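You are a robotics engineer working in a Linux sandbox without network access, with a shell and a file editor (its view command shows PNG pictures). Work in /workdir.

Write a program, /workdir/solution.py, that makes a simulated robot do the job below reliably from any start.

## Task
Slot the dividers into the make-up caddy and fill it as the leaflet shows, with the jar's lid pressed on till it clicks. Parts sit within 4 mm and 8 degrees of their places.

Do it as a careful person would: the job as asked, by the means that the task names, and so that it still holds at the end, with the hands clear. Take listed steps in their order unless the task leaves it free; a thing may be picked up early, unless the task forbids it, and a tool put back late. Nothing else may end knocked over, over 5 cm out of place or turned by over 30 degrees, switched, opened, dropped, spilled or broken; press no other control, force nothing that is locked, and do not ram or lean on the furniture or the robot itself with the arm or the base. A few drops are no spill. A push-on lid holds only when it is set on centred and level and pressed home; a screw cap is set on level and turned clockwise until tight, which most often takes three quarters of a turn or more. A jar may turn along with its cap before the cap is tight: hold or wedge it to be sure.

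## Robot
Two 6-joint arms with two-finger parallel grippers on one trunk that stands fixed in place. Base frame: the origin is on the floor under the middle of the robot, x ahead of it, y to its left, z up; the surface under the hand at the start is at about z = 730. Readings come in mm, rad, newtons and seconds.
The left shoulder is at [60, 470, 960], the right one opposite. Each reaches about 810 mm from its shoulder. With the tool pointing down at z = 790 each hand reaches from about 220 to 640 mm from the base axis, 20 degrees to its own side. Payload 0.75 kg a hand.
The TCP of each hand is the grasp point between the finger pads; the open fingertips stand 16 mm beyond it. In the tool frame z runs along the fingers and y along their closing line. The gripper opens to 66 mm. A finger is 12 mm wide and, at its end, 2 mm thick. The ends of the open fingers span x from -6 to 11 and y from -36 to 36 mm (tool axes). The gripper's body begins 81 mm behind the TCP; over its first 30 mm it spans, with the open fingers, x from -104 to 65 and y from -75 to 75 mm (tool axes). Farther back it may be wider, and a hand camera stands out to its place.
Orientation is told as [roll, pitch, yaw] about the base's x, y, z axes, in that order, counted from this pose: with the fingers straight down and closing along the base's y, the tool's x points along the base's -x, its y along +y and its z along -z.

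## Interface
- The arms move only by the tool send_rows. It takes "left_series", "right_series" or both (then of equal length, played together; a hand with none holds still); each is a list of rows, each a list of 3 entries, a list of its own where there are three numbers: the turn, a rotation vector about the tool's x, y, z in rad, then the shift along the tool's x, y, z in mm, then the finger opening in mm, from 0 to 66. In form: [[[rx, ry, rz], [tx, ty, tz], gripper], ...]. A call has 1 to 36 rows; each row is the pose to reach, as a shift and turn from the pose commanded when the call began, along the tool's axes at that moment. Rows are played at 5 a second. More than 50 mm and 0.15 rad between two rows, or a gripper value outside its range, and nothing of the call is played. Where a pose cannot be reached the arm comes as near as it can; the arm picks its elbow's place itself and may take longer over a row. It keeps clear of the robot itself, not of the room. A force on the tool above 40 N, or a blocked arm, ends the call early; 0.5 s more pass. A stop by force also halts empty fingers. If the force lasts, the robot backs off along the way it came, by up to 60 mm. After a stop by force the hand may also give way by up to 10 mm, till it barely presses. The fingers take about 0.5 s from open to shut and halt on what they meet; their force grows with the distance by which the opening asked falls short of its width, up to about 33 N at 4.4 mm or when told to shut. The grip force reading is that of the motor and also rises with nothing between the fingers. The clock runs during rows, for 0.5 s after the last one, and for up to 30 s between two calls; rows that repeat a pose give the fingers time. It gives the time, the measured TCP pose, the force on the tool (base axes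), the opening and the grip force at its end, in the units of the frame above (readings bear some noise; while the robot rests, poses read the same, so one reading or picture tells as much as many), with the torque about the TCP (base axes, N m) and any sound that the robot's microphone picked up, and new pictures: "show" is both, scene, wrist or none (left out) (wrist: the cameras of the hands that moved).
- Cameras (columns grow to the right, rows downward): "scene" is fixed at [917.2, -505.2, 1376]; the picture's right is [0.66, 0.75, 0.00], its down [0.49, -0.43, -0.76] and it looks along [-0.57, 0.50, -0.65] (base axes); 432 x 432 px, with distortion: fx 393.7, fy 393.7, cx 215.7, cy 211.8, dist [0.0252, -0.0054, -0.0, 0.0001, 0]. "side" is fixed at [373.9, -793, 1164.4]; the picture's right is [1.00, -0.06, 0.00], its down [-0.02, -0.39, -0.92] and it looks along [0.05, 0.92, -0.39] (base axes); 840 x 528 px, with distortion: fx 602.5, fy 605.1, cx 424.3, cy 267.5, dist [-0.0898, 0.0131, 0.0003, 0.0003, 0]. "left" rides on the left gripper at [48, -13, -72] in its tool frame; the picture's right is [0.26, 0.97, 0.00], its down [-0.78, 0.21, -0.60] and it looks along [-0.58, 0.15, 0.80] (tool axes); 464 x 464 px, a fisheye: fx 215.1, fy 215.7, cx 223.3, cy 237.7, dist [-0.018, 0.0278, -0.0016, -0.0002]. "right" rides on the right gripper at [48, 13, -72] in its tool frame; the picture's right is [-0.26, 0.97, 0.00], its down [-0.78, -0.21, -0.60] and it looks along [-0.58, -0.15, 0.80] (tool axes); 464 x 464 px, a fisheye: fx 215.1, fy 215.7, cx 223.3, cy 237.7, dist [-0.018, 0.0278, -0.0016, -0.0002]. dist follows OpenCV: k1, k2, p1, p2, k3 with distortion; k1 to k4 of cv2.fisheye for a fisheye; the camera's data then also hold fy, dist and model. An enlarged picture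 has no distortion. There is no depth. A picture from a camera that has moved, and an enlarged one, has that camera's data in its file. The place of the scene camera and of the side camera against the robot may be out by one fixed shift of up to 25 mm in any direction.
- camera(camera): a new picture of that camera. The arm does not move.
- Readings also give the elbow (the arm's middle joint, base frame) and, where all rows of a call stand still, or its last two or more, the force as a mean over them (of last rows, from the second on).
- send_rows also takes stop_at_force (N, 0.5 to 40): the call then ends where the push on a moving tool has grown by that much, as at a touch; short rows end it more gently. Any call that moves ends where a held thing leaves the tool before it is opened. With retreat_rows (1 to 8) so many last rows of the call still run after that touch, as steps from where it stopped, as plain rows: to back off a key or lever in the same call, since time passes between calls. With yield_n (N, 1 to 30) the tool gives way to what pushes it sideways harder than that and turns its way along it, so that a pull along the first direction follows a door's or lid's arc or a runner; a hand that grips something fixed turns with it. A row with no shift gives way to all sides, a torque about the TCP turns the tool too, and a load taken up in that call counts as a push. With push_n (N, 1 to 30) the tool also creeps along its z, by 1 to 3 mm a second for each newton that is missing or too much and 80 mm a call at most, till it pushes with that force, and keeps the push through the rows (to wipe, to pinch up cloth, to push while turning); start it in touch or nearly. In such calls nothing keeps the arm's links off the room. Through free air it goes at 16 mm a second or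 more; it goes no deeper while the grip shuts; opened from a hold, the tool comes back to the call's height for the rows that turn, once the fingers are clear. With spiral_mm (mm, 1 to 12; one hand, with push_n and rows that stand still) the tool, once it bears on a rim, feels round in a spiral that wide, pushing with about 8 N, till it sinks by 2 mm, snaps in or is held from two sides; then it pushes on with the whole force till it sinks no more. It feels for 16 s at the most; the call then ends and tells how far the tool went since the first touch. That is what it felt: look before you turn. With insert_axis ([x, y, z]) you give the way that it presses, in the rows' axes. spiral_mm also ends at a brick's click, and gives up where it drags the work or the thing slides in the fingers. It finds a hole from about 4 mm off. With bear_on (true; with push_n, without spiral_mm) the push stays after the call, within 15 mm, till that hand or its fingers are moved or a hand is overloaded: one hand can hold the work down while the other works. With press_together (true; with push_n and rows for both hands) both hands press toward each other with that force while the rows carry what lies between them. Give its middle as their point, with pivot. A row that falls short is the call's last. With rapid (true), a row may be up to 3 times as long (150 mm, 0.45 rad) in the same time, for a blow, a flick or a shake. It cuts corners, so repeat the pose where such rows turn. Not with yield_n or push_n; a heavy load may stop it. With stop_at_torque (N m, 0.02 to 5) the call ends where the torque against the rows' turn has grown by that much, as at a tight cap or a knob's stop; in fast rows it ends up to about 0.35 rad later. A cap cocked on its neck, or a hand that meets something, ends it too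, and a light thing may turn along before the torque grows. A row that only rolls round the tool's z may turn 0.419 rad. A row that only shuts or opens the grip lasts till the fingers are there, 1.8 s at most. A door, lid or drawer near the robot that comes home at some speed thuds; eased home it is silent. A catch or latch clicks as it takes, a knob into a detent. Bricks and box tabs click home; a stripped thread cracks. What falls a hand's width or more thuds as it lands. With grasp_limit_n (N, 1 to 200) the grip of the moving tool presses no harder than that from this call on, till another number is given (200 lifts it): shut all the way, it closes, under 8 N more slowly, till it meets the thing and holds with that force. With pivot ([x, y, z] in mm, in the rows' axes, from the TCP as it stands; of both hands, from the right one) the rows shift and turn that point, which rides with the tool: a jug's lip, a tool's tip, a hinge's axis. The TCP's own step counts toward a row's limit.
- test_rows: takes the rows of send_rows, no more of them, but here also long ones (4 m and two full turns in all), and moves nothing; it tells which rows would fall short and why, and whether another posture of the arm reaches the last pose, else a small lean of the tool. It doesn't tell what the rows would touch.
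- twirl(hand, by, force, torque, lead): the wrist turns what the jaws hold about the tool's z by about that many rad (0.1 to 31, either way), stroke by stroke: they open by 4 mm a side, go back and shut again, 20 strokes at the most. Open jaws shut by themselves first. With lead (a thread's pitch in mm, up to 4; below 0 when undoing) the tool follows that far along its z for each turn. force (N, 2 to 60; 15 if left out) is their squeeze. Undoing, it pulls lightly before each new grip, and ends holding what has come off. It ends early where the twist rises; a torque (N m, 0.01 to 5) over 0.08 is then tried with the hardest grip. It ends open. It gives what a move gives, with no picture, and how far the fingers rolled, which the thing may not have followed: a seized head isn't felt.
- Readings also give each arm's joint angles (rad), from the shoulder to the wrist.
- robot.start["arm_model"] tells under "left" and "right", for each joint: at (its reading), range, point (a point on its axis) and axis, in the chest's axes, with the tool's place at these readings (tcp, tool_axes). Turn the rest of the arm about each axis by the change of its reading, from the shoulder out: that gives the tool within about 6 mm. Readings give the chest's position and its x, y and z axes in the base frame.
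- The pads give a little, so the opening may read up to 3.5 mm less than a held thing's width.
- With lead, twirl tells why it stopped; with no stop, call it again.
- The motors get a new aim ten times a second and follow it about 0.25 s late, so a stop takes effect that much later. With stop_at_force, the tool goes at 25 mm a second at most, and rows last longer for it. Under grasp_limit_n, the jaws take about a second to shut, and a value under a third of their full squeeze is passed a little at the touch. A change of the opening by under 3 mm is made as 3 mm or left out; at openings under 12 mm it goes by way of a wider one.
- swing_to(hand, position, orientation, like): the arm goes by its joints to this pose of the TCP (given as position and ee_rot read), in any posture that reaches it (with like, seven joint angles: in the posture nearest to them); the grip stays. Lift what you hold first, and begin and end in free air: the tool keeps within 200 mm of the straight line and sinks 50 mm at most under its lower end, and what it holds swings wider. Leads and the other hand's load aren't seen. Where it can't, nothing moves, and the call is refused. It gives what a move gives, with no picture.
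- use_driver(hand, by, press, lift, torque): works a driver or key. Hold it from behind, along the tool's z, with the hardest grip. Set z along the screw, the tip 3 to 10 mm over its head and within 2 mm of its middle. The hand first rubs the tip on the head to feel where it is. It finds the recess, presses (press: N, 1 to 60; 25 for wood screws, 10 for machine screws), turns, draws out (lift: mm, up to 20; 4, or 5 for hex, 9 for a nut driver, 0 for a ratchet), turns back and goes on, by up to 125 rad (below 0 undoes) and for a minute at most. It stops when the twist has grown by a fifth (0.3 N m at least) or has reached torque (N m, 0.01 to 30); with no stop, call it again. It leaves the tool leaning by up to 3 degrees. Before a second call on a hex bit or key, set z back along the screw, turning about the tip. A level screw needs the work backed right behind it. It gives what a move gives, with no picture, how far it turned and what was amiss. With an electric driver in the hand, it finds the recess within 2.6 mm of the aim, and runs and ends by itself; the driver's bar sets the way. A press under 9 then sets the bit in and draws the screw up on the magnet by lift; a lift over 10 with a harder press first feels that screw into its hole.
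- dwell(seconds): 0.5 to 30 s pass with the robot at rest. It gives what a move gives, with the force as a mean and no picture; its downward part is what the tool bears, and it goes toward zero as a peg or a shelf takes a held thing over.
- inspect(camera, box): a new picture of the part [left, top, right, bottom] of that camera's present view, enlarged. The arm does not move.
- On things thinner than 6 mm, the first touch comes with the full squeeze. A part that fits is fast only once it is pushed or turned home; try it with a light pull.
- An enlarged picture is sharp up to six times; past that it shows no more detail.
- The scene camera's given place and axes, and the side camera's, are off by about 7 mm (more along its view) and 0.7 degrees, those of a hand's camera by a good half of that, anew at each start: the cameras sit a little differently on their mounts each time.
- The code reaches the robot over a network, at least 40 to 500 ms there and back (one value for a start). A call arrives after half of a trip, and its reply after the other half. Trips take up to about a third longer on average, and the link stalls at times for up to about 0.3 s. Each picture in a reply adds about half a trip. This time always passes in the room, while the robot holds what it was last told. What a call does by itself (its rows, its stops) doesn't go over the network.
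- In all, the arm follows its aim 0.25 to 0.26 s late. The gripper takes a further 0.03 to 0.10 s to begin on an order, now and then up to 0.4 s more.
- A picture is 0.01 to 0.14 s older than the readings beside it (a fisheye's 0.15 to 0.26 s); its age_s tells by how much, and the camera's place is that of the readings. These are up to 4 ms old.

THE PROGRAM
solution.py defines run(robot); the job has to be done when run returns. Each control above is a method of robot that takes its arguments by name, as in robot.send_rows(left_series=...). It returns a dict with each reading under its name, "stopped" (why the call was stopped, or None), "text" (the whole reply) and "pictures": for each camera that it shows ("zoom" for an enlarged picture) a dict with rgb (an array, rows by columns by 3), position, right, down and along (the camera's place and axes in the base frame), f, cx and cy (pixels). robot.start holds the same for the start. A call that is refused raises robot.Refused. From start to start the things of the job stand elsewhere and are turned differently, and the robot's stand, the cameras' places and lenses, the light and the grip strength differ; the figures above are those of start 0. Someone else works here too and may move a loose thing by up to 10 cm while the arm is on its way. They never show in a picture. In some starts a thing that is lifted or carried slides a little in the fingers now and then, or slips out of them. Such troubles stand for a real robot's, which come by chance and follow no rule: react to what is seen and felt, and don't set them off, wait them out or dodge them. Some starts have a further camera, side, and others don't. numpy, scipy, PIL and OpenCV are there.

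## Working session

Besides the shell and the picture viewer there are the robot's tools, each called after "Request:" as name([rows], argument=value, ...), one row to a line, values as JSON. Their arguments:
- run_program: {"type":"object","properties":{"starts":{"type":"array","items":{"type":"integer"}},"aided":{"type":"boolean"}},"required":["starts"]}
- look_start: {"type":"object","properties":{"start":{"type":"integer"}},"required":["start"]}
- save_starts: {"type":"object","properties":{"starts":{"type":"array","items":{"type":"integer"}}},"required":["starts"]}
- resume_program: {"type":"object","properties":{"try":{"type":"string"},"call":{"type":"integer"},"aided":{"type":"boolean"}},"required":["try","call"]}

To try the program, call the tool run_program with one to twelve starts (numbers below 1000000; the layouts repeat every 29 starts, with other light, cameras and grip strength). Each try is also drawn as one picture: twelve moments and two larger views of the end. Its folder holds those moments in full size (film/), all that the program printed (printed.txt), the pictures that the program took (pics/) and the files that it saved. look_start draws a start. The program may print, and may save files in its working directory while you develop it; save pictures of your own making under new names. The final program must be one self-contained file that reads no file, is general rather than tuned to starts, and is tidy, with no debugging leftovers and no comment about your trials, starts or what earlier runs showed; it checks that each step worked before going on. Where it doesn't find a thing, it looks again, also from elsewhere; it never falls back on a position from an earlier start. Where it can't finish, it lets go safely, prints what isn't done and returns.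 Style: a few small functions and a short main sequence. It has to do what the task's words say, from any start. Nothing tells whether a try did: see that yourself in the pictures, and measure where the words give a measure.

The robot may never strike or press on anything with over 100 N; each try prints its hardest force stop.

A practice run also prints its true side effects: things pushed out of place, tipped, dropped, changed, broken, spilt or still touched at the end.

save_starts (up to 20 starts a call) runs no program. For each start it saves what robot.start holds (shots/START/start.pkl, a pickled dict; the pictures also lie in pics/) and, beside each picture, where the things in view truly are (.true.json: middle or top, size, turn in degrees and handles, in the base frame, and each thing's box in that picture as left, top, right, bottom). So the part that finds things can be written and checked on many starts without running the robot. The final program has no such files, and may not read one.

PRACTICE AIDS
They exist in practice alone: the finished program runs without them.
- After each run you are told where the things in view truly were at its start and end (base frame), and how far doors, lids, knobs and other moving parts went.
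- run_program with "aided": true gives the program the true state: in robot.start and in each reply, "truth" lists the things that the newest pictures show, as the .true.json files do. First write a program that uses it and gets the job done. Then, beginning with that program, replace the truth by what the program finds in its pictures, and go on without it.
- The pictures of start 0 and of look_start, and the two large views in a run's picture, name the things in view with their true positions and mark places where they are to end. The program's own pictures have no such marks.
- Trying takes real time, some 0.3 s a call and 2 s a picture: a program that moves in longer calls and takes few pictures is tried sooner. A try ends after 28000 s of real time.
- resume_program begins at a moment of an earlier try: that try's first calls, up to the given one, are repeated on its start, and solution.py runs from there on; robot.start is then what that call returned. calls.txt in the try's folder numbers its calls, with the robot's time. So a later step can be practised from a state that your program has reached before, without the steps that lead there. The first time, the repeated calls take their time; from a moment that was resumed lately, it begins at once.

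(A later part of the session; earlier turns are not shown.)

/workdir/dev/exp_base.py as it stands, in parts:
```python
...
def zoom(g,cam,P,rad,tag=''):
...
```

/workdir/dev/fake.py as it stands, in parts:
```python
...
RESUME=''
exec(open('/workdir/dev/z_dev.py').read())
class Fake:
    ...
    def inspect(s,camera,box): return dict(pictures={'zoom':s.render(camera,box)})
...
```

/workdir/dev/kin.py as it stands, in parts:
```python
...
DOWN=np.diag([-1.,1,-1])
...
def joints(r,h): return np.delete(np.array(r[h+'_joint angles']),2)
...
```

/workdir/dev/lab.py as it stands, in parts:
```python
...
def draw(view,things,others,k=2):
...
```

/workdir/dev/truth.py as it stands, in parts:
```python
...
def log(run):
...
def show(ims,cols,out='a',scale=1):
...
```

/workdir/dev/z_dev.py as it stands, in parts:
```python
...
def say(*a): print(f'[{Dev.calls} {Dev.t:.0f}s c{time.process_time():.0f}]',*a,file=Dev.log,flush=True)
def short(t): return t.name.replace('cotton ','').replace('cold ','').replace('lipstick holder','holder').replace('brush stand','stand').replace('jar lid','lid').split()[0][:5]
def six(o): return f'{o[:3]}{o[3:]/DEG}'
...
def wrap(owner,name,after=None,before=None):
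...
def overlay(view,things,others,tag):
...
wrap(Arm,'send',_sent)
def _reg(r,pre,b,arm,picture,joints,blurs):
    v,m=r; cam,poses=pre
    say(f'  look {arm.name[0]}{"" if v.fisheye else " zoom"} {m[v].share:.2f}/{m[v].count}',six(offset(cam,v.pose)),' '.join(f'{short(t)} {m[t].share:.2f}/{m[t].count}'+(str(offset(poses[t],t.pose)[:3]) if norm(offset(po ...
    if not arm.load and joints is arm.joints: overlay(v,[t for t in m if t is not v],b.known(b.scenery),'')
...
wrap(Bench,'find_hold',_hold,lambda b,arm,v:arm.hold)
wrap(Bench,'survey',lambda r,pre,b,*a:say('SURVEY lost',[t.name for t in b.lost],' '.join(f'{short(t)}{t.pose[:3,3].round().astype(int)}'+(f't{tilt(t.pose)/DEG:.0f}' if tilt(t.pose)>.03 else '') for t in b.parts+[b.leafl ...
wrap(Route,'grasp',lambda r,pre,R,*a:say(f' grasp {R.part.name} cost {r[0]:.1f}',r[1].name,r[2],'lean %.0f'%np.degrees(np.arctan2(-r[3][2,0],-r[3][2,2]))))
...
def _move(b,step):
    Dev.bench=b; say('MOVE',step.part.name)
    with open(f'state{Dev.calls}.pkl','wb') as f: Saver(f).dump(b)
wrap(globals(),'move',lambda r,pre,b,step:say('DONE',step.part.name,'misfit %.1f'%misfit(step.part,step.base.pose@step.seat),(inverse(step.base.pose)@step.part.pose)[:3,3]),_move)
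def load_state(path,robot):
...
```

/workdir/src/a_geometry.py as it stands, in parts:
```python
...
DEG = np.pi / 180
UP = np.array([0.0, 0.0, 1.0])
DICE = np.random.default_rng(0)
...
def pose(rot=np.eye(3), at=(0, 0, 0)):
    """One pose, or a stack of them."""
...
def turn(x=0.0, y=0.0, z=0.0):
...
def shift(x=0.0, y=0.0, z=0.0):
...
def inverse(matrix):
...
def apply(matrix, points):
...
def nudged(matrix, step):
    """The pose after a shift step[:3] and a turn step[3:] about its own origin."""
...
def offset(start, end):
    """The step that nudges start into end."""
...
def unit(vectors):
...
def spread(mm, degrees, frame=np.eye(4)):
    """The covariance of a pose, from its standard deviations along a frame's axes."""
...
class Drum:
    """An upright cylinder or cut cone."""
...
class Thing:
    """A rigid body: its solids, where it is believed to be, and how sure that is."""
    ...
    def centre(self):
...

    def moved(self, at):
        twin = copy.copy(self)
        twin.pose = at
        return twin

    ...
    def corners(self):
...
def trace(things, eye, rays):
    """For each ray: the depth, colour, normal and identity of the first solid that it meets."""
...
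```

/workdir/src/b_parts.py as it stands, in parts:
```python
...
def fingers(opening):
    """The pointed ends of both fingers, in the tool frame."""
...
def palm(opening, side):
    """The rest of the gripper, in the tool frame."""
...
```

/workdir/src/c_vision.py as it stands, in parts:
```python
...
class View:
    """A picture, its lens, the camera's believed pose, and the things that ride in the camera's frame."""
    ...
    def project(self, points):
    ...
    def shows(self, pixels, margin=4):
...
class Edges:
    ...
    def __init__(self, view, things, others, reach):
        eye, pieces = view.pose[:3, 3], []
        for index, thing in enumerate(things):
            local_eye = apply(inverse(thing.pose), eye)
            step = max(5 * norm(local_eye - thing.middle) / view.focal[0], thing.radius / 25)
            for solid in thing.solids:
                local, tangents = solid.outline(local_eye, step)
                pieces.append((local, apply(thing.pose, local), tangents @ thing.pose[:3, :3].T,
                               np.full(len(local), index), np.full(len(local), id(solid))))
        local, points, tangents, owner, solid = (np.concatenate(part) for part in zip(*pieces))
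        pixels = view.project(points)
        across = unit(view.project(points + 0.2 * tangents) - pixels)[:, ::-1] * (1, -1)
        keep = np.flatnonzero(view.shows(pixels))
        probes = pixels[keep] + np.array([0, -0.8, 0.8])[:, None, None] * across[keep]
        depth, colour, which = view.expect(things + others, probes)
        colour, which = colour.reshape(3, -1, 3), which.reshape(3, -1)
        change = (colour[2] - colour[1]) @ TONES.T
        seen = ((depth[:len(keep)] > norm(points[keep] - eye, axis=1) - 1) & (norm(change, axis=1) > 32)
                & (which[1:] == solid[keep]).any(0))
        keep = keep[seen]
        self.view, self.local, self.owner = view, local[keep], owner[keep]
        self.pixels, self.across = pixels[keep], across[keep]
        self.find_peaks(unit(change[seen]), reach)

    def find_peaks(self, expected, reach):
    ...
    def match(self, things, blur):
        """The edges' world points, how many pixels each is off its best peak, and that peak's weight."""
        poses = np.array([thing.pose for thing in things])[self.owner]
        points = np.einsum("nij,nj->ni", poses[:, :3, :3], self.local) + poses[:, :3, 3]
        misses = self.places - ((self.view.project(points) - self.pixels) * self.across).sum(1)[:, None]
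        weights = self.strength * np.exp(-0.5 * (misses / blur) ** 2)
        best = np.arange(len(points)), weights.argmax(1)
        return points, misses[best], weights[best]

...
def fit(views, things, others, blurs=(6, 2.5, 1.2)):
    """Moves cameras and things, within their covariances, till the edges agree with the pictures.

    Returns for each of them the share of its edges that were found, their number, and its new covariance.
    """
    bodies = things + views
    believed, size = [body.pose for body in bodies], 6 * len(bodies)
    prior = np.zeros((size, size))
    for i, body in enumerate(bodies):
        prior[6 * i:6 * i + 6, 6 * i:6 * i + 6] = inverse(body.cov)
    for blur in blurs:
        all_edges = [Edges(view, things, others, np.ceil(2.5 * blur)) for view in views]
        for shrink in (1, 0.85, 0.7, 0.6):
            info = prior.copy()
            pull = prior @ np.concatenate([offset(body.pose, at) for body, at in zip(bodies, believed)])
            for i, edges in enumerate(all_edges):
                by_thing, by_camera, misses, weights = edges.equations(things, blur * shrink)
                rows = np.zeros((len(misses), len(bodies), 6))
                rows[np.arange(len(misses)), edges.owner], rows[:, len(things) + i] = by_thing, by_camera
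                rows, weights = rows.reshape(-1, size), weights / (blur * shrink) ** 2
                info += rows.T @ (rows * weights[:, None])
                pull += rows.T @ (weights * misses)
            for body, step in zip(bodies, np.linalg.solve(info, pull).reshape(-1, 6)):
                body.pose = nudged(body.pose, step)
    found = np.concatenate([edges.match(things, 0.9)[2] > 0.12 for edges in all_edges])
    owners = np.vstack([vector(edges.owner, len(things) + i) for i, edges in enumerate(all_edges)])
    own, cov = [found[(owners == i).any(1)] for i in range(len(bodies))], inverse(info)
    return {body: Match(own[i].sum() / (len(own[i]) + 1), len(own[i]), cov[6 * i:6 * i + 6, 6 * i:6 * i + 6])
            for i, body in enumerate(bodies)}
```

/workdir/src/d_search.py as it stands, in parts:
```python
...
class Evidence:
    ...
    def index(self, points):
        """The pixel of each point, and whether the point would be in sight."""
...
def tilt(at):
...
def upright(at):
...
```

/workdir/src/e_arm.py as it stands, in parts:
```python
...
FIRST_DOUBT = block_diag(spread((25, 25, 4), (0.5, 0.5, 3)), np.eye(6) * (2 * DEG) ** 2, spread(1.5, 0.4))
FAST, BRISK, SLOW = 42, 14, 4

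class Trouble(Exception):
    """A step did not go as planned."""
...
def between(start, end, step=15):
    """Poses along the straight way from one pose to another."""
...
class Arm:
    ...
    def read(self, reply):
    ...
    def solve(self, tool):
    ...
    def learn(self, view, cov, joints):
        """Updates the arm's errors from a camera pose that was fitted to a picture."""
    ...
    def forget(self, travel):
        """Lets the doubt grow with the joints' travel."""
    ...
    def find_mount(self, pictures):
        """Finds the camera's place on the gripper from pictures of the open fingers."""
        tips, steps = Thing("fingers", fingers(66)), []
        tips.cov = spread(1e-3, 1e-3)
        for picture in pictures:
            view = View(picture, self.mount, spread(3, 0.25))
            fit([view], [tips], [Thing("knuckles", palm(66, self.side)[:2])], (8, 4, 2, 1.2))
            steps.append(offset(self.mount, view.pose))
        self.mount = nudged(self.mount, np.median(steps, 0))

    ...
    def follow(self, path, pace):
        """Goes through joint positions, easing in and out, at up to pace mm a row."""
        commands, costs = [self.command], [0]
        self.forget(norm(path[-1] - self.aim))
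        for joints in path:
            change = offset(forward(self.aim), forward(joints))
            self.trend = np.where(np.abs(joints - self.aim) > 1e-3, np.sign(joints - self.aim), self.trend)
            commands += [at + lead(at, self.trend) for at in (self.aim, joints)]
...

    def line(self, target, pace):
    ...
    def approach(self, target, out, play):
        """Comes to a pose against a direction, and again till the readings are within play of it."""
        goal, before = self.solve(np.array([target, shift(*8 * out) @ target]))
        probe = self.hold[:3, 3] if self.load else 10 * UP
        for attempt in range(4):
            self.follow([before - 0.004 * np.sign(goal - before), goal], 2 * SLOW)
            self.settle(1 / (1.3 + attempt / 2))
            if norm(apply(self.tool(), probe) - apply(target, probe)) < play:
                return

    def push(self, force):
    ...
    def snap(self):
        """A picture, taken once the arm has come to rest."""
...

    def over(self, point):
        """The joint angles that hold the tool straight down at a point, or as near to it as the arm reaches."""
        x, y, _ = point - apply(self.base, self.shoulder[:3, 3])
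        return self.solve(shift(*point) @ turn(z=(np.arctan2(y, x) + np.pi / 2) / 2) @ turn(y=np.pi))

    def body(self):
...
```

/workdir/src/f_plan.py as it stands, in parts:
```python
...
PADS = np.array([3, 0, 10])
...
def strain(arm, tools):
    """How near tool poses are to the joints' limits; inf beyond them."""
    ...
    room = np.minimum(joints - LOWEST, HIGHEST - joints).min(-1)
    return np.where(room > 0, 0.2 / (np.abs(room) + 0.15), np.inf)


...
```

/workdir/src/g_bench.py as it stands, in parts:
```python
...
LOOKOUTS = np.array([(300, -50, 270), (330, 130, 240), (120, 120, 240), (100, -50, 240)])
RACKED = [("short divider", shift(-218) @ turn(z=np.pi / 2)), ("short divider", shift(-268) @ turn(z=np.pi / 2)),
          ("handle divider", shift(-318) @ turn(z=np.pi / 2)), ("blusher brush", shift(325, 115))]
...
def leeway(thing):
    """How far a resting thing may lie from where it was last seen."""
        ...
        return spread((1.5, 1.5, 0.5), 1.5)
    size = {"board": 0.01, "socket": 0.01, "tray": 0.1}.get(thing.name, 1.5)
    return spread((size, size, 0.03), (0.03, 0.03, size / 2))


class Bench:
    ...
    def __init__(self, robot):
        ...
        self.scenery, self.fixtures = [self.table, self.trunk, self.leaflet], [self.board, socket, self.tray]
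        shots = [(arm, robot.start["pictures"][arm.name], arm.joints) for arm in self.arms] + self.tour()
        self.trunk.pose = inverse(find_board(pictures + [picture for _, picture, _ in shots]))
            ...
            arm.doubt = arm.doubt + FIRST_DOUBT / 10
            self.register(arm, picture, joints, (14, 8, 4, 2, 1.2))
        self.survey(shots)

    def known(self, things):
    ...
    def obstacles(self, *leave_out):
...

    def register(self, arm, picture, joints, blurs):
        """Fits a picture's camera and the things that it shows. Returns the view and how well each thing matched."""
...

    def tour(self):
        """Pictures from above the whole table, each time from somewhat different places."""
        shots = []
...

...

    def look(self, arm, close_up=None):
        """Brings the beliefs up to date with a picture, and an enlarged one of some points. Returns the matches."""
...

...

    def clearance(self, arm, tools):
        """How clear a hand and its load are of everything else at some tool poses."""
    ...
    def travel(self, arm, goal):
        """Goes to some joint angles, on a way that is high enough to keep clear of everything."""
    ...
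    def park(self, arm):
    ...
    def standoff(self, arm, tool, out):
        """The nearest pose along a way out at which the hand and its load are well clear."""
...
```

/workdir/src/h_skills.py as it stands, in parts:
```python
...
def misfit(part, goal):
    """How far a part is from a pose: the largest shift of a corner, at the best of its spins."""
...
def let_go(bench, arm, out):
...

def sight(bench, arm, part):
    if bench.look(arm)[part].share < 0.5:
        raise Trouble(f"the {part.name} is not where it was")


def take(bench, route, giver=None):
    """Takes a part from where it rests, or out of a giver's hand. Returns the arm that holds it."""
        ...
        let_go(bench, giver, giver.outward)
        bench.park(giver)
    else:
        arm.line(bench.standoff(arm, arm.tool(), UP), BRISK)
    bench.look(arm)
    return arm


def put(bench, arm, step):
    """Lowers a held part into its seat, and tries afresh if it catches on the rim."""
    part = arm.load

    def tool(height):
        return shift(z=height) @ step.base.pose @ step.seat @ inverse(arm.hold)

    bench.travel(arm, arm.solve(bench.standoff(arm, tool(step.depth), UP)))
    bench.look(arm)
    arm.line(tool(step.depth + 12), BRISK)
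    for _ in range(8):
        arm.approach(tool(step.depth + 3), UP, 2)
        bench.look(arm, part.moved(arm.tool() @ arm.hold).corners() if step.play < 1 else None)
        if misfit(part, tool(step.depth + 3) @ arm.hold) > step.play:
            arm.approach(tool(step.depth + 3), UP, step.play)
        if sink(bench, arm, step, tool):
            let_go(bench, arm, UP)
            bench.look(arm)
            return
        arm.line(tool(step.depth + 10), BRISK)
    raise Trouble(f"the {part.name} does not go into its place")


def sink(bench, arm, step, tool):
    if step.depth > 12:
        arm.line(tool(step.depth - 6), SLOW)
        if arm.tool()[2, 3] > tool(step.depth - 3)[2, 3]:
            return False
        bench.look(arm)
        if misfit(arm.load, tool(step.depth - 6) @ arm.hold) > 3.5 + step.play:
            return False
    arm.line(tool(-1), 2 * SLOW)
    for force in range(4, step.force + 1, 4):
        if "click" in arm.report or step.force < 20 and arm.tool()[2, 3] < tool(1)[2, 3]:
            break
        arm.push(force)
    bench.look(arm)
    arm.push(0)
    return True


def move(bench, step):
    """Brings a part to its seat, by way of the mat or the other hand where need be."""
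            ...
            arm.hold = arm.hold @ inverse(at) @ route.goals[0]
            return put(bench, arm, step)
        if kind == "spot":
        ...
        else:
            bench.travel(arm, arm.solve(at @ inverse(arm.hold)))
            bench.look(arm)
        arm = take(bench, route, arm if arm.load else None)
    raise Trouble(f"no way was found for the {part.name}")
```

```bash
cd /workdir/dev; cat > t22.py <<'E'
from lab import *
class Stub: pass
ims=[]
for run in ('010_start0','010_start8'):
    L=log(run); r=Stub(); r.start=L[0]
    for h in ('left','right'):
        a=Arm(r,h,pose()); M0=a.mount; J=[l for l in L if l['tag']=='jaws']
        a.find_mount([L[0]['pictures'][h],J[0]['pictures'][h]]); print(run,h,offset(M0,a.mount)*[1,1,1,57,57,57])
        for l in J:
            w=l[h+'_opening']; v=View(l['pictures'][h],a.mount,spread(1e-3,1e-3)); fs=[Thing('f',[f]) for f in fingers(w)]
            if run[-1]=='8': ims.append(draw(v,fs,[],3)[450:1000,300:1050])
            for f in fs: f.cov=spread((2,2,.01),.01)
            m=fit([v],fs,[Thing('k',palm(w,a.side)[:2])],(6,3,1.2)); print('  ',w,[(f.pose[:2,3],round(m[f].share,2)) for f in fs])
show(ims,2,scale=.8)
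E
python t22.py
```

```text
010_start0 left [0. 0. 0. 0. 0. 0.]
   65.9 [(array([0., 0.]), np.float64(0.0)), (array([0., 0.]), np.float64(0.0))]
   40.0 [(array([0., 0.]), np.float64(0.0)), (array([0., 0.]), np.float64(0.0))]
   19.8 [(array([0.22, 1.68]), np.float64(0.71)), (array([0., 0.]), np.float64(0.0))]
   0.0 [(array([0., 0.]), np.float64(0.0)), (array([0., 0.]), np.float64(0.0))]
010_start0 right [0. 0. 0. 0. 0. 0.]
   65.9 [(array([0., 0.]), np.float64(0.0)), (array([0., 0.]), np.float64(0.0))]
   40.0 [(array([0., 0.]), np.float64(0.0)), (array([0., 0.]), np.float64(0.0))]
   19.8 [(array([0., 0.]), np.float64(0.0)), (array([ 0.18, -1.95]), np.float64(0.71))]
   0.0 [(array([0., 0.]), np.float64(0.0)), (array([0., 0.]), np.float64(0.0))]
010_start8 left [0. 0. 0. 0. 0. 0.]
   66.0 [(array([0., 0.]), np.float64(0.0)), (array([0., 0.]), np.float64(0.0))]
   40.0 [(array([0., 0.]), np.float64(0.0)), (array([0., 0.]), np.float64(0.0))]
   20.1 [(array([0.2 , 1.95]), np.float64(0.71)), (array([0., 0.]), np.float64(0.0))]
   0.0 [(array([0., 0.]), np.float64(0.0)), (array([0., 0.]), np.float64(0.0))]
010_start8 right [0. 0. 0. 0. 0. 0.]
   66.0 [(array([0., 0.]), np.float64(0.0)), (array([0., 0.]), np.float64(0.0))]
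   40.0 [(array([0., 0.]), np.float64(0.0)), (array([0., 0.]), np.float64(0.0))]
   20.1 [(array([0., 0.]), np.float64(0.0)), (array([0., 0.]), np.float64(0.0))]
   0.0 [(array([0., 0.]), np.float64(0.0)), (array([0., 0.]), np.float64(0.0))]
```

View /workdir/view/a.png

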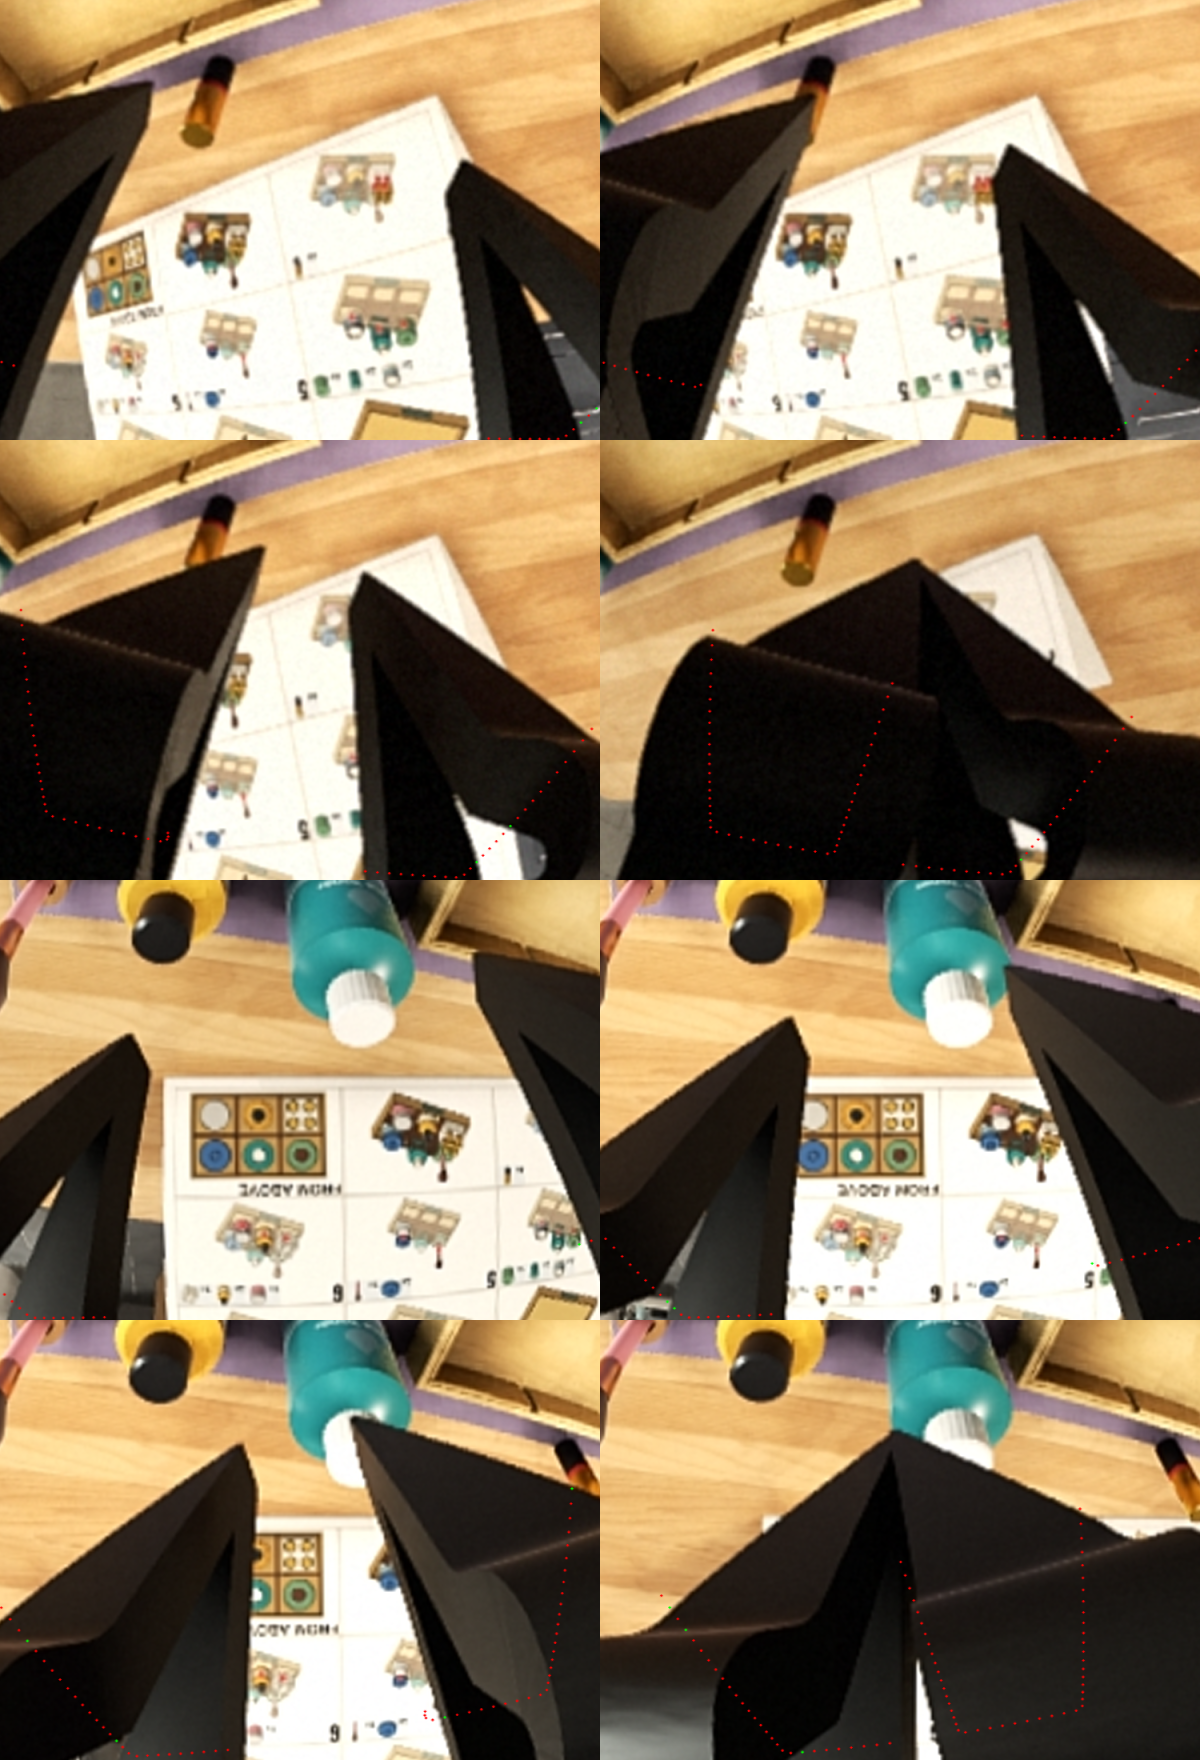

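```bash
cd /workdir; python - <<'E'
s=open('/workdir/src/e_arm.py').read()
s=s.replace('''            fit([view], [tips], [Thing("knuckles", palm(66, self.side)[:2])], (8, 4, 2, 1.2))''','''            fit([view], [tips], [Thing("rest", palm(66, self.side)[:2] + [Drum(900, 50, 900, 60, WHITE)])], (8, 4, 2, 1.2))''')
open('/workdir/src/e_arm.py','w').write(s)
s=open('/workdir/dev/t22.py').read()
s=s.replace("[Thing('k',palm(w,a.side)[:2])]","K").replace("draw(v,fs,[],3)","draw(v,fs,K,3)").replace("w=l[h+'_opening'];","w=l[h+'_opening']; K=[Thing('k',palm(w,a.side)[:2]+[Drum(900,50,900,60,WHITE)])];").replace("if run[-1]=='8':","if run[-1]=='8' and h=='left':").replace("print('  ',w,[(f.pose[:2,3],round(m[f].share,2)) for f in fs])","print('  ',w,*[f'{f.pose[:2,3]} {m[f].share:.2f}' for f in fs])")
open('/workdir/dev/t22.py','w').write(s)
E
cd dev; python t22.py
```

```text
010_start0 left [0. 0. 0. 0. 0. 0.]
   65.9 [0. 0.] 0.00 [0. 0.] 0.00
   40.0 [0. 0.] 0.00 [0. 0.] 0.00
   19.8 [0.21 1.67] 0.71 [0. 0.] 0.00
   0.0 [0. 0.] 0.00 [0. 0.] 0.00
010_start0 right [0. 0. 0. 0. 0. 0.]
   65.9 [0. 0.] 0.00 [0. 0.] 0.00
   40.0 [0. 0.] 0.00 [0. 0.] 0.00
   19.8 [0. 0.] 0.00 [ 0.17 -1.95] 0.71
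   0.0 [0. 0.] 0.00 [0. 0.] 0.00
010_start8 left [0. 0. 0. 0. 0. 0.]
   66.0 [0. 0.] 0.00 [0. 0.] 0.00
   40.0 [0. 0.] 0.00 [0. 0.] 0.00
   20.1 [0.2  1.95] 0.71 [0. 0.] 0.00
   0.0 [0. 0.] 0.00 [0. 0.] 0.00
010_start8 right [0. 0. 0. 0. 0. 0.]
   66.0 [0. 0.] 0.00 [0. 0.] 0.00
   40.0 [0. 0.] 0.00 [0. 0.] 0.00
   20.1 [0. 0.] 0.00 [0. 0.] 0.00
   0.0 [0. 0.] 0.00 [0. 0.] 0.00
```

View /workdir/view/a.png

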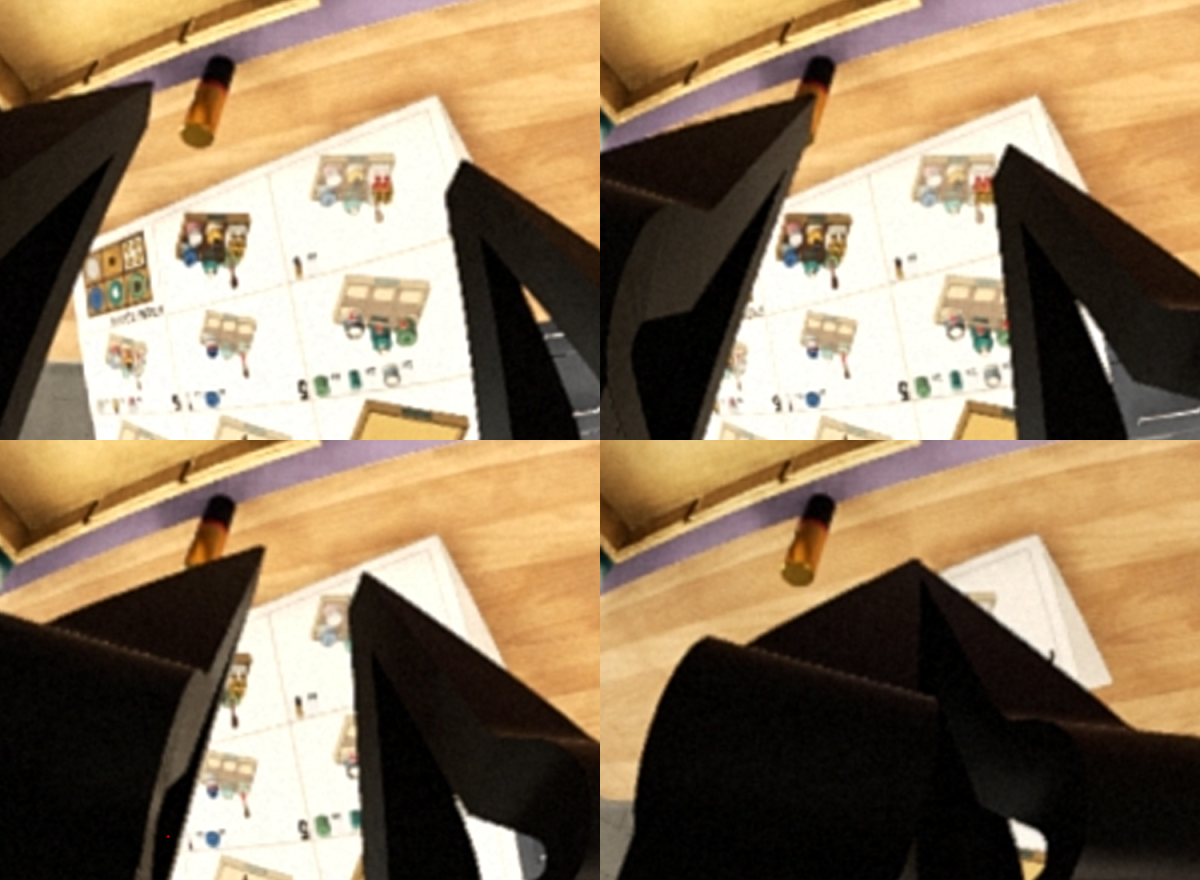

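```bash
cd /workdir; python - <<'E'
s=open('/workdir/src/e_arm.py').read()
a=s.index('''        tips, steps = Thing("fingers"'''); b=s.index("        self.mount = nudged(self.mount, np.median")
s=s[:a]+'''        tips, steps = Thing("fingers", fingers(66), DOWN), []
        rest = Thing("knuckles and backdrop", palm(66, self.side)[:2] + [Drum(900, 50, 900, 60, WHITE)], DOWN)
        tips.cov = spread(1e-3, 1e-3)
        for picture in pictures:
            view = View(picture, DOWN @ self.mount, spread(3, 0.25))
            fit([view], [tips], [rest], (8, 4, 2, 1.2))
            steps.append(offset(self.mount, DOWN @ view.pose))
'''+s[b:]
s=s.replace("@ turn(y=np.pi))","@ DOWN)")
s=s.replace("np.sign(joints - self.aim), self.trend)","np.sign(joints - self.aim), 0)")
open('/workdir/src/e_arm.py','w').write(s)
s=open('/workdir/src/a_geometry.py').read()
s=s.replace("DICE = ","DOWN = np.diag([-1.0, 1.0, -1.0, 1.0])\nDICE = ",1)
open('/workdir/src/a_geometry.py','w').write(s)
E
cd dev; sed -i 's/900,60,WHITE/900,60,(900,900,900)/' t22.py; python t22.py
```

```text
010_start0 left [-0.08 -2.2   2.41  0.5   0.06 -0.3 ]
   65.9 [ 0.03 -0.03] 0.98 [-0.03  0.09] 0.98
   40.0 [-0.03 -0.05] 0.98 [-0.07  0.09] 0.98
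   19.8 [-0.   -0.23] 0.97 [-0.09  0.15] 0.98
   0.0 [0.24 1.22] 0.97 [-0.49 -0.21] 0.96
010_start0 right [ 0.51  1.78  0.99  0.21  0.15 -0.35]
   65.9 [ 0.04 -0.02] 0.98 [-0.05  0.09] 0.97
   40.0 [ 0.03 -0.  ] 0.98 [ 0.03 -0.07] 0.98
   19.8 [ 0.03 -0.09] 0.98 [-0.03  0.15] 0.98
   0.0 [-0.08  0.92] 0.96 [-0.03 -1.15] 0.97
010_start8 left [ 3.74 -2.48 -3.51  0.18  0.12 -0.27]
   66.0 [0.08 0.06] 0.95 [-0.07  0.08] 0.98
   40.0 [0.06 0.05] 0.95 [-0.09  0.05] 0.98
   20.1 [-0.04 -0.02] 0.98 [-0.09 -0.05] 0.98
   0.0 [-0.    1.16] 0.96 [-0.48 -0.21] 0.96
010_start8 right [ 0.03 -2.28  4.49  0.02 -0.14 -0.17]
   66.0 [0.05 0.05] 0.98 [0.01 0.03] 0.98
   40.0 [0.   0.03] 0.98 [0.05 0.01] 0.97
   20.1 [-0.04  0.12] 0.97 [ 0.07 -0.06] 0.97
   0.0 [-0.54  0.25] 0.96 [ 0.14 -1.17] 0.97
```

```bash
cd /workdir; python - <<'E'
s=open('/workdir/src/c_vision.py').read()
s=s.replace('''        self.pixels, self.across = pixels[keep], across[keep]
''','''        self.pixels, self.across = pixels[keep], across[keep]
        self.grain = 0.3 * view.focal[0] / norm(points[keep] - eye, axis=1)
''')
s=s.replace("np.exp(-0.5 * (misses / blur) ** 2)","np.exp(-0.5 * (misses / np.hypot(blur, self.grain)[:, None]) ** 2)")
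s=s.replace("weights / (blur * shrink) ** 2","weights / np.hypot(blur * shrink, edges.grain) ** 2")
open('/workdir/src/c_vision.py','w').write(s)

s=open('/workdir/src/e_arm.py').read()
s=s.replace('''        commands, costs = [self.command], [0]
''','''        commands, costs, self.trend = [self.command], [0], np.zeros(6)
''')
s=s.replace('''            self.trend = np.where(np.abs(joints - self.aim) > 1e-3, np.sign(joints - self.aim), 0)
''','''            self.trend = (self.trend * (self.trend * (joints - self.aim) > 0) + (joints - self.aim) / RUN_UP).clip(-1, 1)
''')
s=s.replace("FAST, BRISK, SLOW = 42, 14, 4","RUN_UP = 0.004\nFAST, BRISK, SLOW = 42, 14, 6")
s=s.replace('''        goal, before = self.solve(np.array([target, shift(*8 * out) @ target]))
        probe = self.hold[:3, 3] if self.load else 10 * UP
        for attempt in range(4):
            self.follow([before - 0.004 * np.sign(goal - before), goal], 2 * SLOW)
''','''        goal, probe = self.solve(target), self.hold[:3, 3] if self.load else np.zeros(3)
        for attempt in range(4):
            *way, before = self.solve(between(self.tool(self.aim), shift(*8 * out) @ target))
            self.follow([*way, before - RUN_UP * np.sign(goal - before), goal], BRISK)
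''')
s=s.replace("if norm(apply(self.tool(), probe) - apply(target, probe)) < play:","miss = apply(self.tool(), probe) - apply(target, probe)\n            if norm(miss - 0.6 * out * (miss @ out)) < play:")
s=s.replace('''    def over(self, point):''','''    def zoom(self, points):
        """An enlarged picture of some points."""
        view = self.view(self.robot.start["pictures"][self.name], self.joints)
        pixels = view.project(points)
        half = np.clip(np.ptp(pixels, axis=0).max() / 2 + 20, 40, 130)
        middle = ((pixels.min(0) + pixels.max(0)) / 2).clip(half + 20, len(view.rgb) - half - 20)
        frame = np.r_[middle - half, middle + half].astype(int).tolist()
        return self.robot.inspect(camera=self.name, box=frame)["pictures"]["zoom"]

    def over(self, point):''')
open('/workdir/src/e_arm.py','w').write(s)

s=open('/workdir/src/f_plan.py').read()
s=s.replace("0.2 / (np.abs(room) + 0.15), np.inf)","0.2 / (np.abs(room) + 0.15) + 0.1 * (joints[..., 3::2] ** 2).sum(-1), np.inf)")
open('/workdir/src/f_plan.py','w').write(s)

s=open('/workdir/src/g_bench.py').read()
s=s.replace('"tray": 0.1}','"tray": 0.6}')
a=s.index("    def register("); b=s.index("    def tour(")
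s=s[:a]+'''    def register(self, arm, picture, joints, blurs=(7, 3, 1.2)):
        """Fits a picture's camera and the resting things that it shows. Returns the view and each thing's match."""
        other = self.other(arm)
        things = [thing for thing in self.known(self.fixtures + self.parts) if thing not in (arm.load, other.load)]
        cover = self.known(self.scenery) + [other.body()] + ([other.load.moved(other.tool() @ other.hold)] if other.load else [])
        for attempt in range(4):
            view, twins = arm.view(picture, joints), [thing.moved(thing.pose, leeway(thing)) for thing in things]
            view.pose = nudged(view.pose, DICE.multivariate_normal(np.zeros(6), view.cov) * (attempt > 1))
            matches = fit([view], twins, cover, WIDE if attempt else blurs)
            if matches[view].share > 0.55:
                arm.learn(view, matches[view].cov, joints)
                for thing, twin in zip(things, twins):
                    if matches[twin].share > 0.45 and matches[twin].count > 20:
                        thing.pose = twin.pose
                for part, (base, seat) in self.seated.items():
                    part.pose = base.pose @ seat
                view.cov = 4 * matches[view].cov
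                break
            arm.forget(1)
        else:
            view = arm.view(picture, joints)
        return view, {thing: matches[twin] for thing, twin in zip(things, twins)}

'''+s[b:]
s=s.replace("self.register(arm, picture, joints, (14, 8, 4, 2, 1.2))","self.register(arm, picture, joints, WIDE)")
s=s.replace("RACKED = ","WIDE = (14, 8, 4, 2, 1.2)\nRACKED = ",1)
s=s.replace("        shots = [(arm, robot.start","        self.seated = {}\n        shots = [(arm, robot.start")
a=s.index("    def look("); b=s.index("    def clearance(")
s=s[:a]+'''    def look(self, arm):
        return self.register(arm, arm.snap(), arm.joints)

    def examine(self, arm, part):
        """Finds a part's whole pose, as seen from one arm and checked from the other, also where it has slid."""
        other, (own, _) = self.other(arm), self.look(arm)
        holder = other if other.load else arm
        tool = holder.tool()
        start = tool @ holder.hold if holder.load else part.pose
        second, _ = self.register(other, other.zoom(part.moved(start).corners()), other.joints)
        second.cov, own.cov = second.cov + spread(0.3, 0.03), spread(1e-3, 1e-4)
        own.riders, second.riders, best = (), (), (-1, None, None)
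        for slide in [np.zeros(6), *DICE.normal(size=(12, 6)) * (4, 0, 5, 0, 0.2, 0)]:
            slid = tool @ nudged(shift(*PADS), slide) @ shift(*-PADS) @ inverse(tool) @ start
            twin = part.moved(slid, spread((2, 1, 2), (0.7, 3, 0.7), tool))
            matches = fit([own, second], [twin], self.obstacles(part) + [arm.body(), other.body()], (8, 4, 2, 1.2))
            best = max(best, (matches[twin].share - 0.04 * slide.any(), twin.pose, matches), key=lambda option: option[0])
            if all(best[2][view].share > 0.55 or best[2][view].count < 15 for view in (own, second)):
                break
        part.pose = best[1]
        if holder.load:
            holder.hold = inverse(tool) @ part.pose
        self.dbg = [f"{m.share:.2f}/{m.count}" for m in best[2].values()], own, second, start
        return best[0]

    def watch(self, arm, part, tool):
        """Brings the other arm's camera to where it sees best a part that this arm will hold at a tool pose."""
        watcher, at = self.other(arm), part.moved(tool @ arm.hold)
        x, y, _ = at.centre() - apply(watcher.base, watcher.shoulder[:3, 3])
        heading, lean = np.mgrid[-45:46:15, 30:61:15].reshape(2, -1) * DEG
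        tools = (shift(*at.centre()) @ turn(z=np.arctan2(y, x) + heading) @ turn(y=-lean)
                 @ shift(z=220) @ turn(y=np.pi + 12 * DEG) @ shift(x=-30))
        costs = strain(watcher, tools) + (35 - self.clearance(watcher, tools))
        cover = self.obstacles(part) + [arm.body().moved(tool)]
        for index, eye in enumerate((tools @ watcher.mount)[:, :3, 3]):
            lines = apply(at.pose, part.feelers) - eye
            hidden = trace(cover, eye, unit(lines))[0] < norm(lines, axis=1)
            costs[index] += 4 * hidden.mean() - 1.5 * abs(unit(lines[0]) @ tool[:3, 1])
        self.travel(watcher, watcher.solve(tools[costs.argmin()]))
        self.look(watcher)

'''+s[b:]
open('/workdir/src/g_bench.py','w').write(s)

s=open('/workdir/src/a_geometry.py').read()
s=s.replace('''    def moved(self, at):
        twin = copy.copy(self)
        twin.pose = at
''','''    def moved(self, at, cov=None):
        twin = copy.copy(self)
        twin.pose, twin.cov = at, cov
''')
open('/workdir/src/a_geometry.py','w').write(s)

s=open('/workdir/src/h_skills.py').read()
a=s.index("def sight("); b=s.index("def take(")
s=s[:a]+'''def sight(bench, arm, part, least):
    share = bench.examine(arm, part) if bench.other(arm).load else bench.look(arm)[1][part].share
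    if share < least:
        raise Trouble(f"the {part.name} is not where it was")


'''+s[b:]
s=s.replace('''    sight(bench, arm, part)
    arm.approach(shift(*-10 * out) @ bench.standoff(arm, part.pose @ grasp, out), out, 2)
    arm.line(part.pose @ grasp, BRISK)
    sight(bench, arm, part)
''','''    sight(bench, arm, part, 0.45)
    arm.approach(shift(*-10 * out) @ bench.standoff(arm, part.pose @ grasp, out), out, 1.5)
    arm.line(part.pose @ grasp, BRISK)
    sight(bench, arm, part, 0.3)
''')
s=s.replace('''        arm.line(bench.standoff(arm, arm.tool(), UP), BRISK)
    bench.look(arm)
''','''        arm.line(bench.standoff(arm, arm.tool(), UP), BRISK)
''').replace("        bench.park(giver)\n","        bench.park(giver)\n")
s=s.replace('''            bench.travel(arm, arm.solve(at @ inverse(arm.hold)))
            bench.look(arm)
''','''            bench.travel(arm, arm.solve(at @ inverse(arm.hold)))
            bench.look(arm)
''')
a=s.index("def put("); b=s.index("def move(")
s=s[:a]+'''def put(bench, arm, step):
    """Lowers a held part into its seat, and tries afresh if it catches on the rim."""
    part = arm.load

    def tool(height):
        return shift(z=height) @ step.base.pose @ step.seat @ inverse(arm.hold)

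    bench.travel(arm, arm.solve(bench.standoff(arm, tool(step.depth), UP)))
    bench.watch(arm, part, tool(step.depth))
    bench.examine(arm, part)
    for _ in range(8):
        arm.approach(tool(step.depth + 3), UP, 2)
        bench.examine(arm, part)
        if misfit(part, tool(step.depth + 3) @ arm.hold) > step.play:
            arm.approach(tool(step.depth + 3), UP, step.play)
        if sink(bench, arm, step, tool):
            let_go(bench, arm, UP)
            bench.examine(arm, part)
            return
        arm.line(tool(step.depth + 10), BRISK)
    raise Trouble(f"the {part.name} does not go into its place")


def sink(bench, arm, step, tool):
    if step.depth > 12:
        arm.line(tool(step.depth - 6), SLOW)
        if arm.tool()[2, 3] > tool(step.depth - 3)[2, 3]:
            return False
        bench.examine(arm, step.part)
        if misfit(step.part, tool(step.depth - 6) @ arm.hold) > 3.5 + step.play:
            return False
    arm.line(tool(-1), SLOW)
    for force in range(4, step.force + 1, 4):
        if "click" in arm.report or step.force < 20 and arm.tool()[2, 3] < tool(1)[2, 3]:
            break
        arm.push(force)
    bench.examine(arm, step.part)
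    arm.push(0)
    return True


'''+s[b:]
s=s.replace("            return put(bench, arm, step)","""            put(bench, arm, step)
            self_dbg = misfit(part, step.base.pose @ step.seat), (inverse(step.base.pose) @ part.pose)[:3, 3], tilt(part.pose) / DEG
            if step.play < 1:
                bench.seated[part] = step.base, step.seat
            else:
                part.pose = upright(part.pose)
                part.pose[2, 3] = 6
            return self_dbg""")
open('/workdir/src/h_skills.py','w').write(s)

s=open('/workdir/dev/z_dev.py').read()
a=s.index("def _reg("); b=s.index("wrap(Bench,'survey'")
s=s[:a]+'''def _reg(r,pre,b,arm,picture,joints,*blurs):
    v,m=r; cam,poses=pre; n=sum(x.count for x in m.values()); sh=sum(x.share*(x.count+1) for x in m.values())/(n+1)
    mv=lambda t:offset(poses[t],t.pose)[:3]
    say(f'  look {arm.name[0]}{"" if v.fisheye else " zoom"} {sh:.2f}/{n}',six(offset(cam,v.pose)),' '.join(f'{short(t)} {m[t].share:.2f}/{m[t].count}'+(str(mv(t)) if norm(mv(t))>1.2 else '') for t in m if m[t].count>15 and (m[t].share<.6 or norm(mv(t))>1.2)))
    if joints is arm.joints: overlay(v,list(m),b.known(b.scenery),'')
wrap(Bench,'register',_reg,lambda b,arm,p,j,*bl:(arm.tool(j)@arm.mount,{t:t.pose for t in b.fixtures+b.parts}))
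def _exam(r,pre,b,arm,part):
    ms,own,second,start=b.dbg
    say('  exam',*ms[1:],six(offset(start,part.pose)),'part at',part.pose[:3,3],'tilt',part.pose[:2,2]/DEG,'yaw %.1f'%(np.arctan2(part.pose[1,0],part.pose[0,0])/DEG))
    for v,tag in ((own,'a'),(second,'b')): overlay(v,b.known(b.fixtures+b.parts),b.known(b.scenery)+[a.body() for a in b.arms],tag)
wrap(Bench,'examine',_exam)
'''+s[b:]
s=s.replace("say('DONE',step.part.name,'misfit %.1f'%misfit(step.part,step.base.pose@step.seat),(inverse(step.base.pose)@step.part.pose)[:3,3])","say('DONE',step.part.name,*[np.round(x,1) for x in r or ()])")
s=s.replace("    with open(f'state","    b.dbg=None\n    with open(f'state")
open('/workdir/dev/z_dev.py','w').write(s)
E
cd dev; timeout 100 python fake.py 17; grep -v "^\[[0-9a-z ]*\]    " /tmp/fake17/log.txt | tail -n +20 | cut -c1-170 | head -32
```

```text
Traceback (most recent call last):
  File "<string>", line 75, in run
  File "/workdir/src/i_main.py", line 23, in run
    move(bench, step)
    ~~~~^^^^^^^^^^^^^
  File "/workdir/src/h_skills.py", line 128, in move
    arm = take(bench, route, arm if arm.load else None)
  File "/workdir/src/h_skills.py", line 38, in take
    raise Trouble(f"no hand can get at the {part.name}")
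lab.Trouble: no hand can get at the short divider

calls 64 t 114 cpu 40
[19 34s c6]   look r 0.95/387 [ 0.2  0.  -0.1][-0. -0. -0.] 
[37 66s c20]   look l 0.93/723 [-0.1  0.3  0.1][-0. -0. -0.] 
[37 66s c21]   look l 0.93/583 [-0.1  0.  -0. ][-0.1 -0.   0. ] 
[37 66s c21]   look l 0.98/826 [ 0.1 -0.3 -0. ][0. 0. 0.] 
[37 66s c21]   look l 0.97/890 [ 0.2 -0.   0.1][ 0.  0. -0.] 
[37 66s c21]   look r 0.96/580 [ 0.5  0.2 -0.3][-0.   0.1  0. ] 
[37 66s c21]   look r 0.97/390 [-0.1  0.1 -0.1][-0.  0. -0.] 
[37 66s c21]   look r 0.98/849 [-0.1  0.1  0.3][ 0. -0.  0.] 
[37 66s c21]   look r 0.98/897 [ 0.1 -0.1  0. ][-0.  0. -0.] 
[55 96s c30]   look l 0.97/636 [0.1 0.2 0.3][-0.  0.  0.] 
[55 96s c30]   look l 0.97/585 [-0.  -0.2 -0.3][ 0. -0.  0.] 
[55 96s c30]   look l 0.98/845 [-0.1 -0.1  0. ][ 0. -0. -0.] 
[55 96s c30]   look l 0.98/940 [-0.1  0.2 -0. ][-0. -0. -0.] 
[55 96s c30]   look r 0.97/621 [ 0.2  0.  -0.3][0. 0. 0.] 
[55 96s c30]   look r 0.98/482 [-0.2 -0.1 -0. ][ 0. -0. -0.] 
[55 96s c30]   look r 0.98/855 [0.1 0.2 0.2][-0. -0. -0.] 
[55 96s c31]   look r 0.98/850 [-0.   0.   0.2][-0. -0.  0.] 
[55 96s c38] SURVEY lost ['gold lipstick'] short[-218    0    0] short[-268    0    0] handl[-318    0    0] blush[325 115   0] toner[170 110   0] stand[-235  131    0] l
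[55 96s c38]  grasp short divider cost 5.4 left Grip(x=44, z=22, width=5, opening=20) lean -8
[57 101s c39]   look l 0.97/764 [0. 0. 0.][-0. -0.  0.] 
[60 104s c39]   look l 0.98/640 [-0. -0.  0.][ 0. -0.  0.] 
[62 108s c39]  next air cost 4.8 [  7.   80.9 225.9]
[64 114s c40]   look l 0.97/594 [-0.2  0.5 -0. ][ 0. -0. -0.] 
[64 114s c40]  grasp short divider cost inf right Grip(x=-16, z=22, width=5, opening=20) lean -140
[64 114s c40] Traceback (most recent call last):
  File "<string>", line 75, in run
  File "/workdir/src/i_main.py", line 23, in run
    move(bench, step)
    ~~~~^^^^^^^^^^^^^
  File "/workdir/src/h_skills.py", line 128, in move
    arm = take(bench, route, arm if arm.load else None)
  File "/workdir/src/h_skills.py", line 38, in take
```

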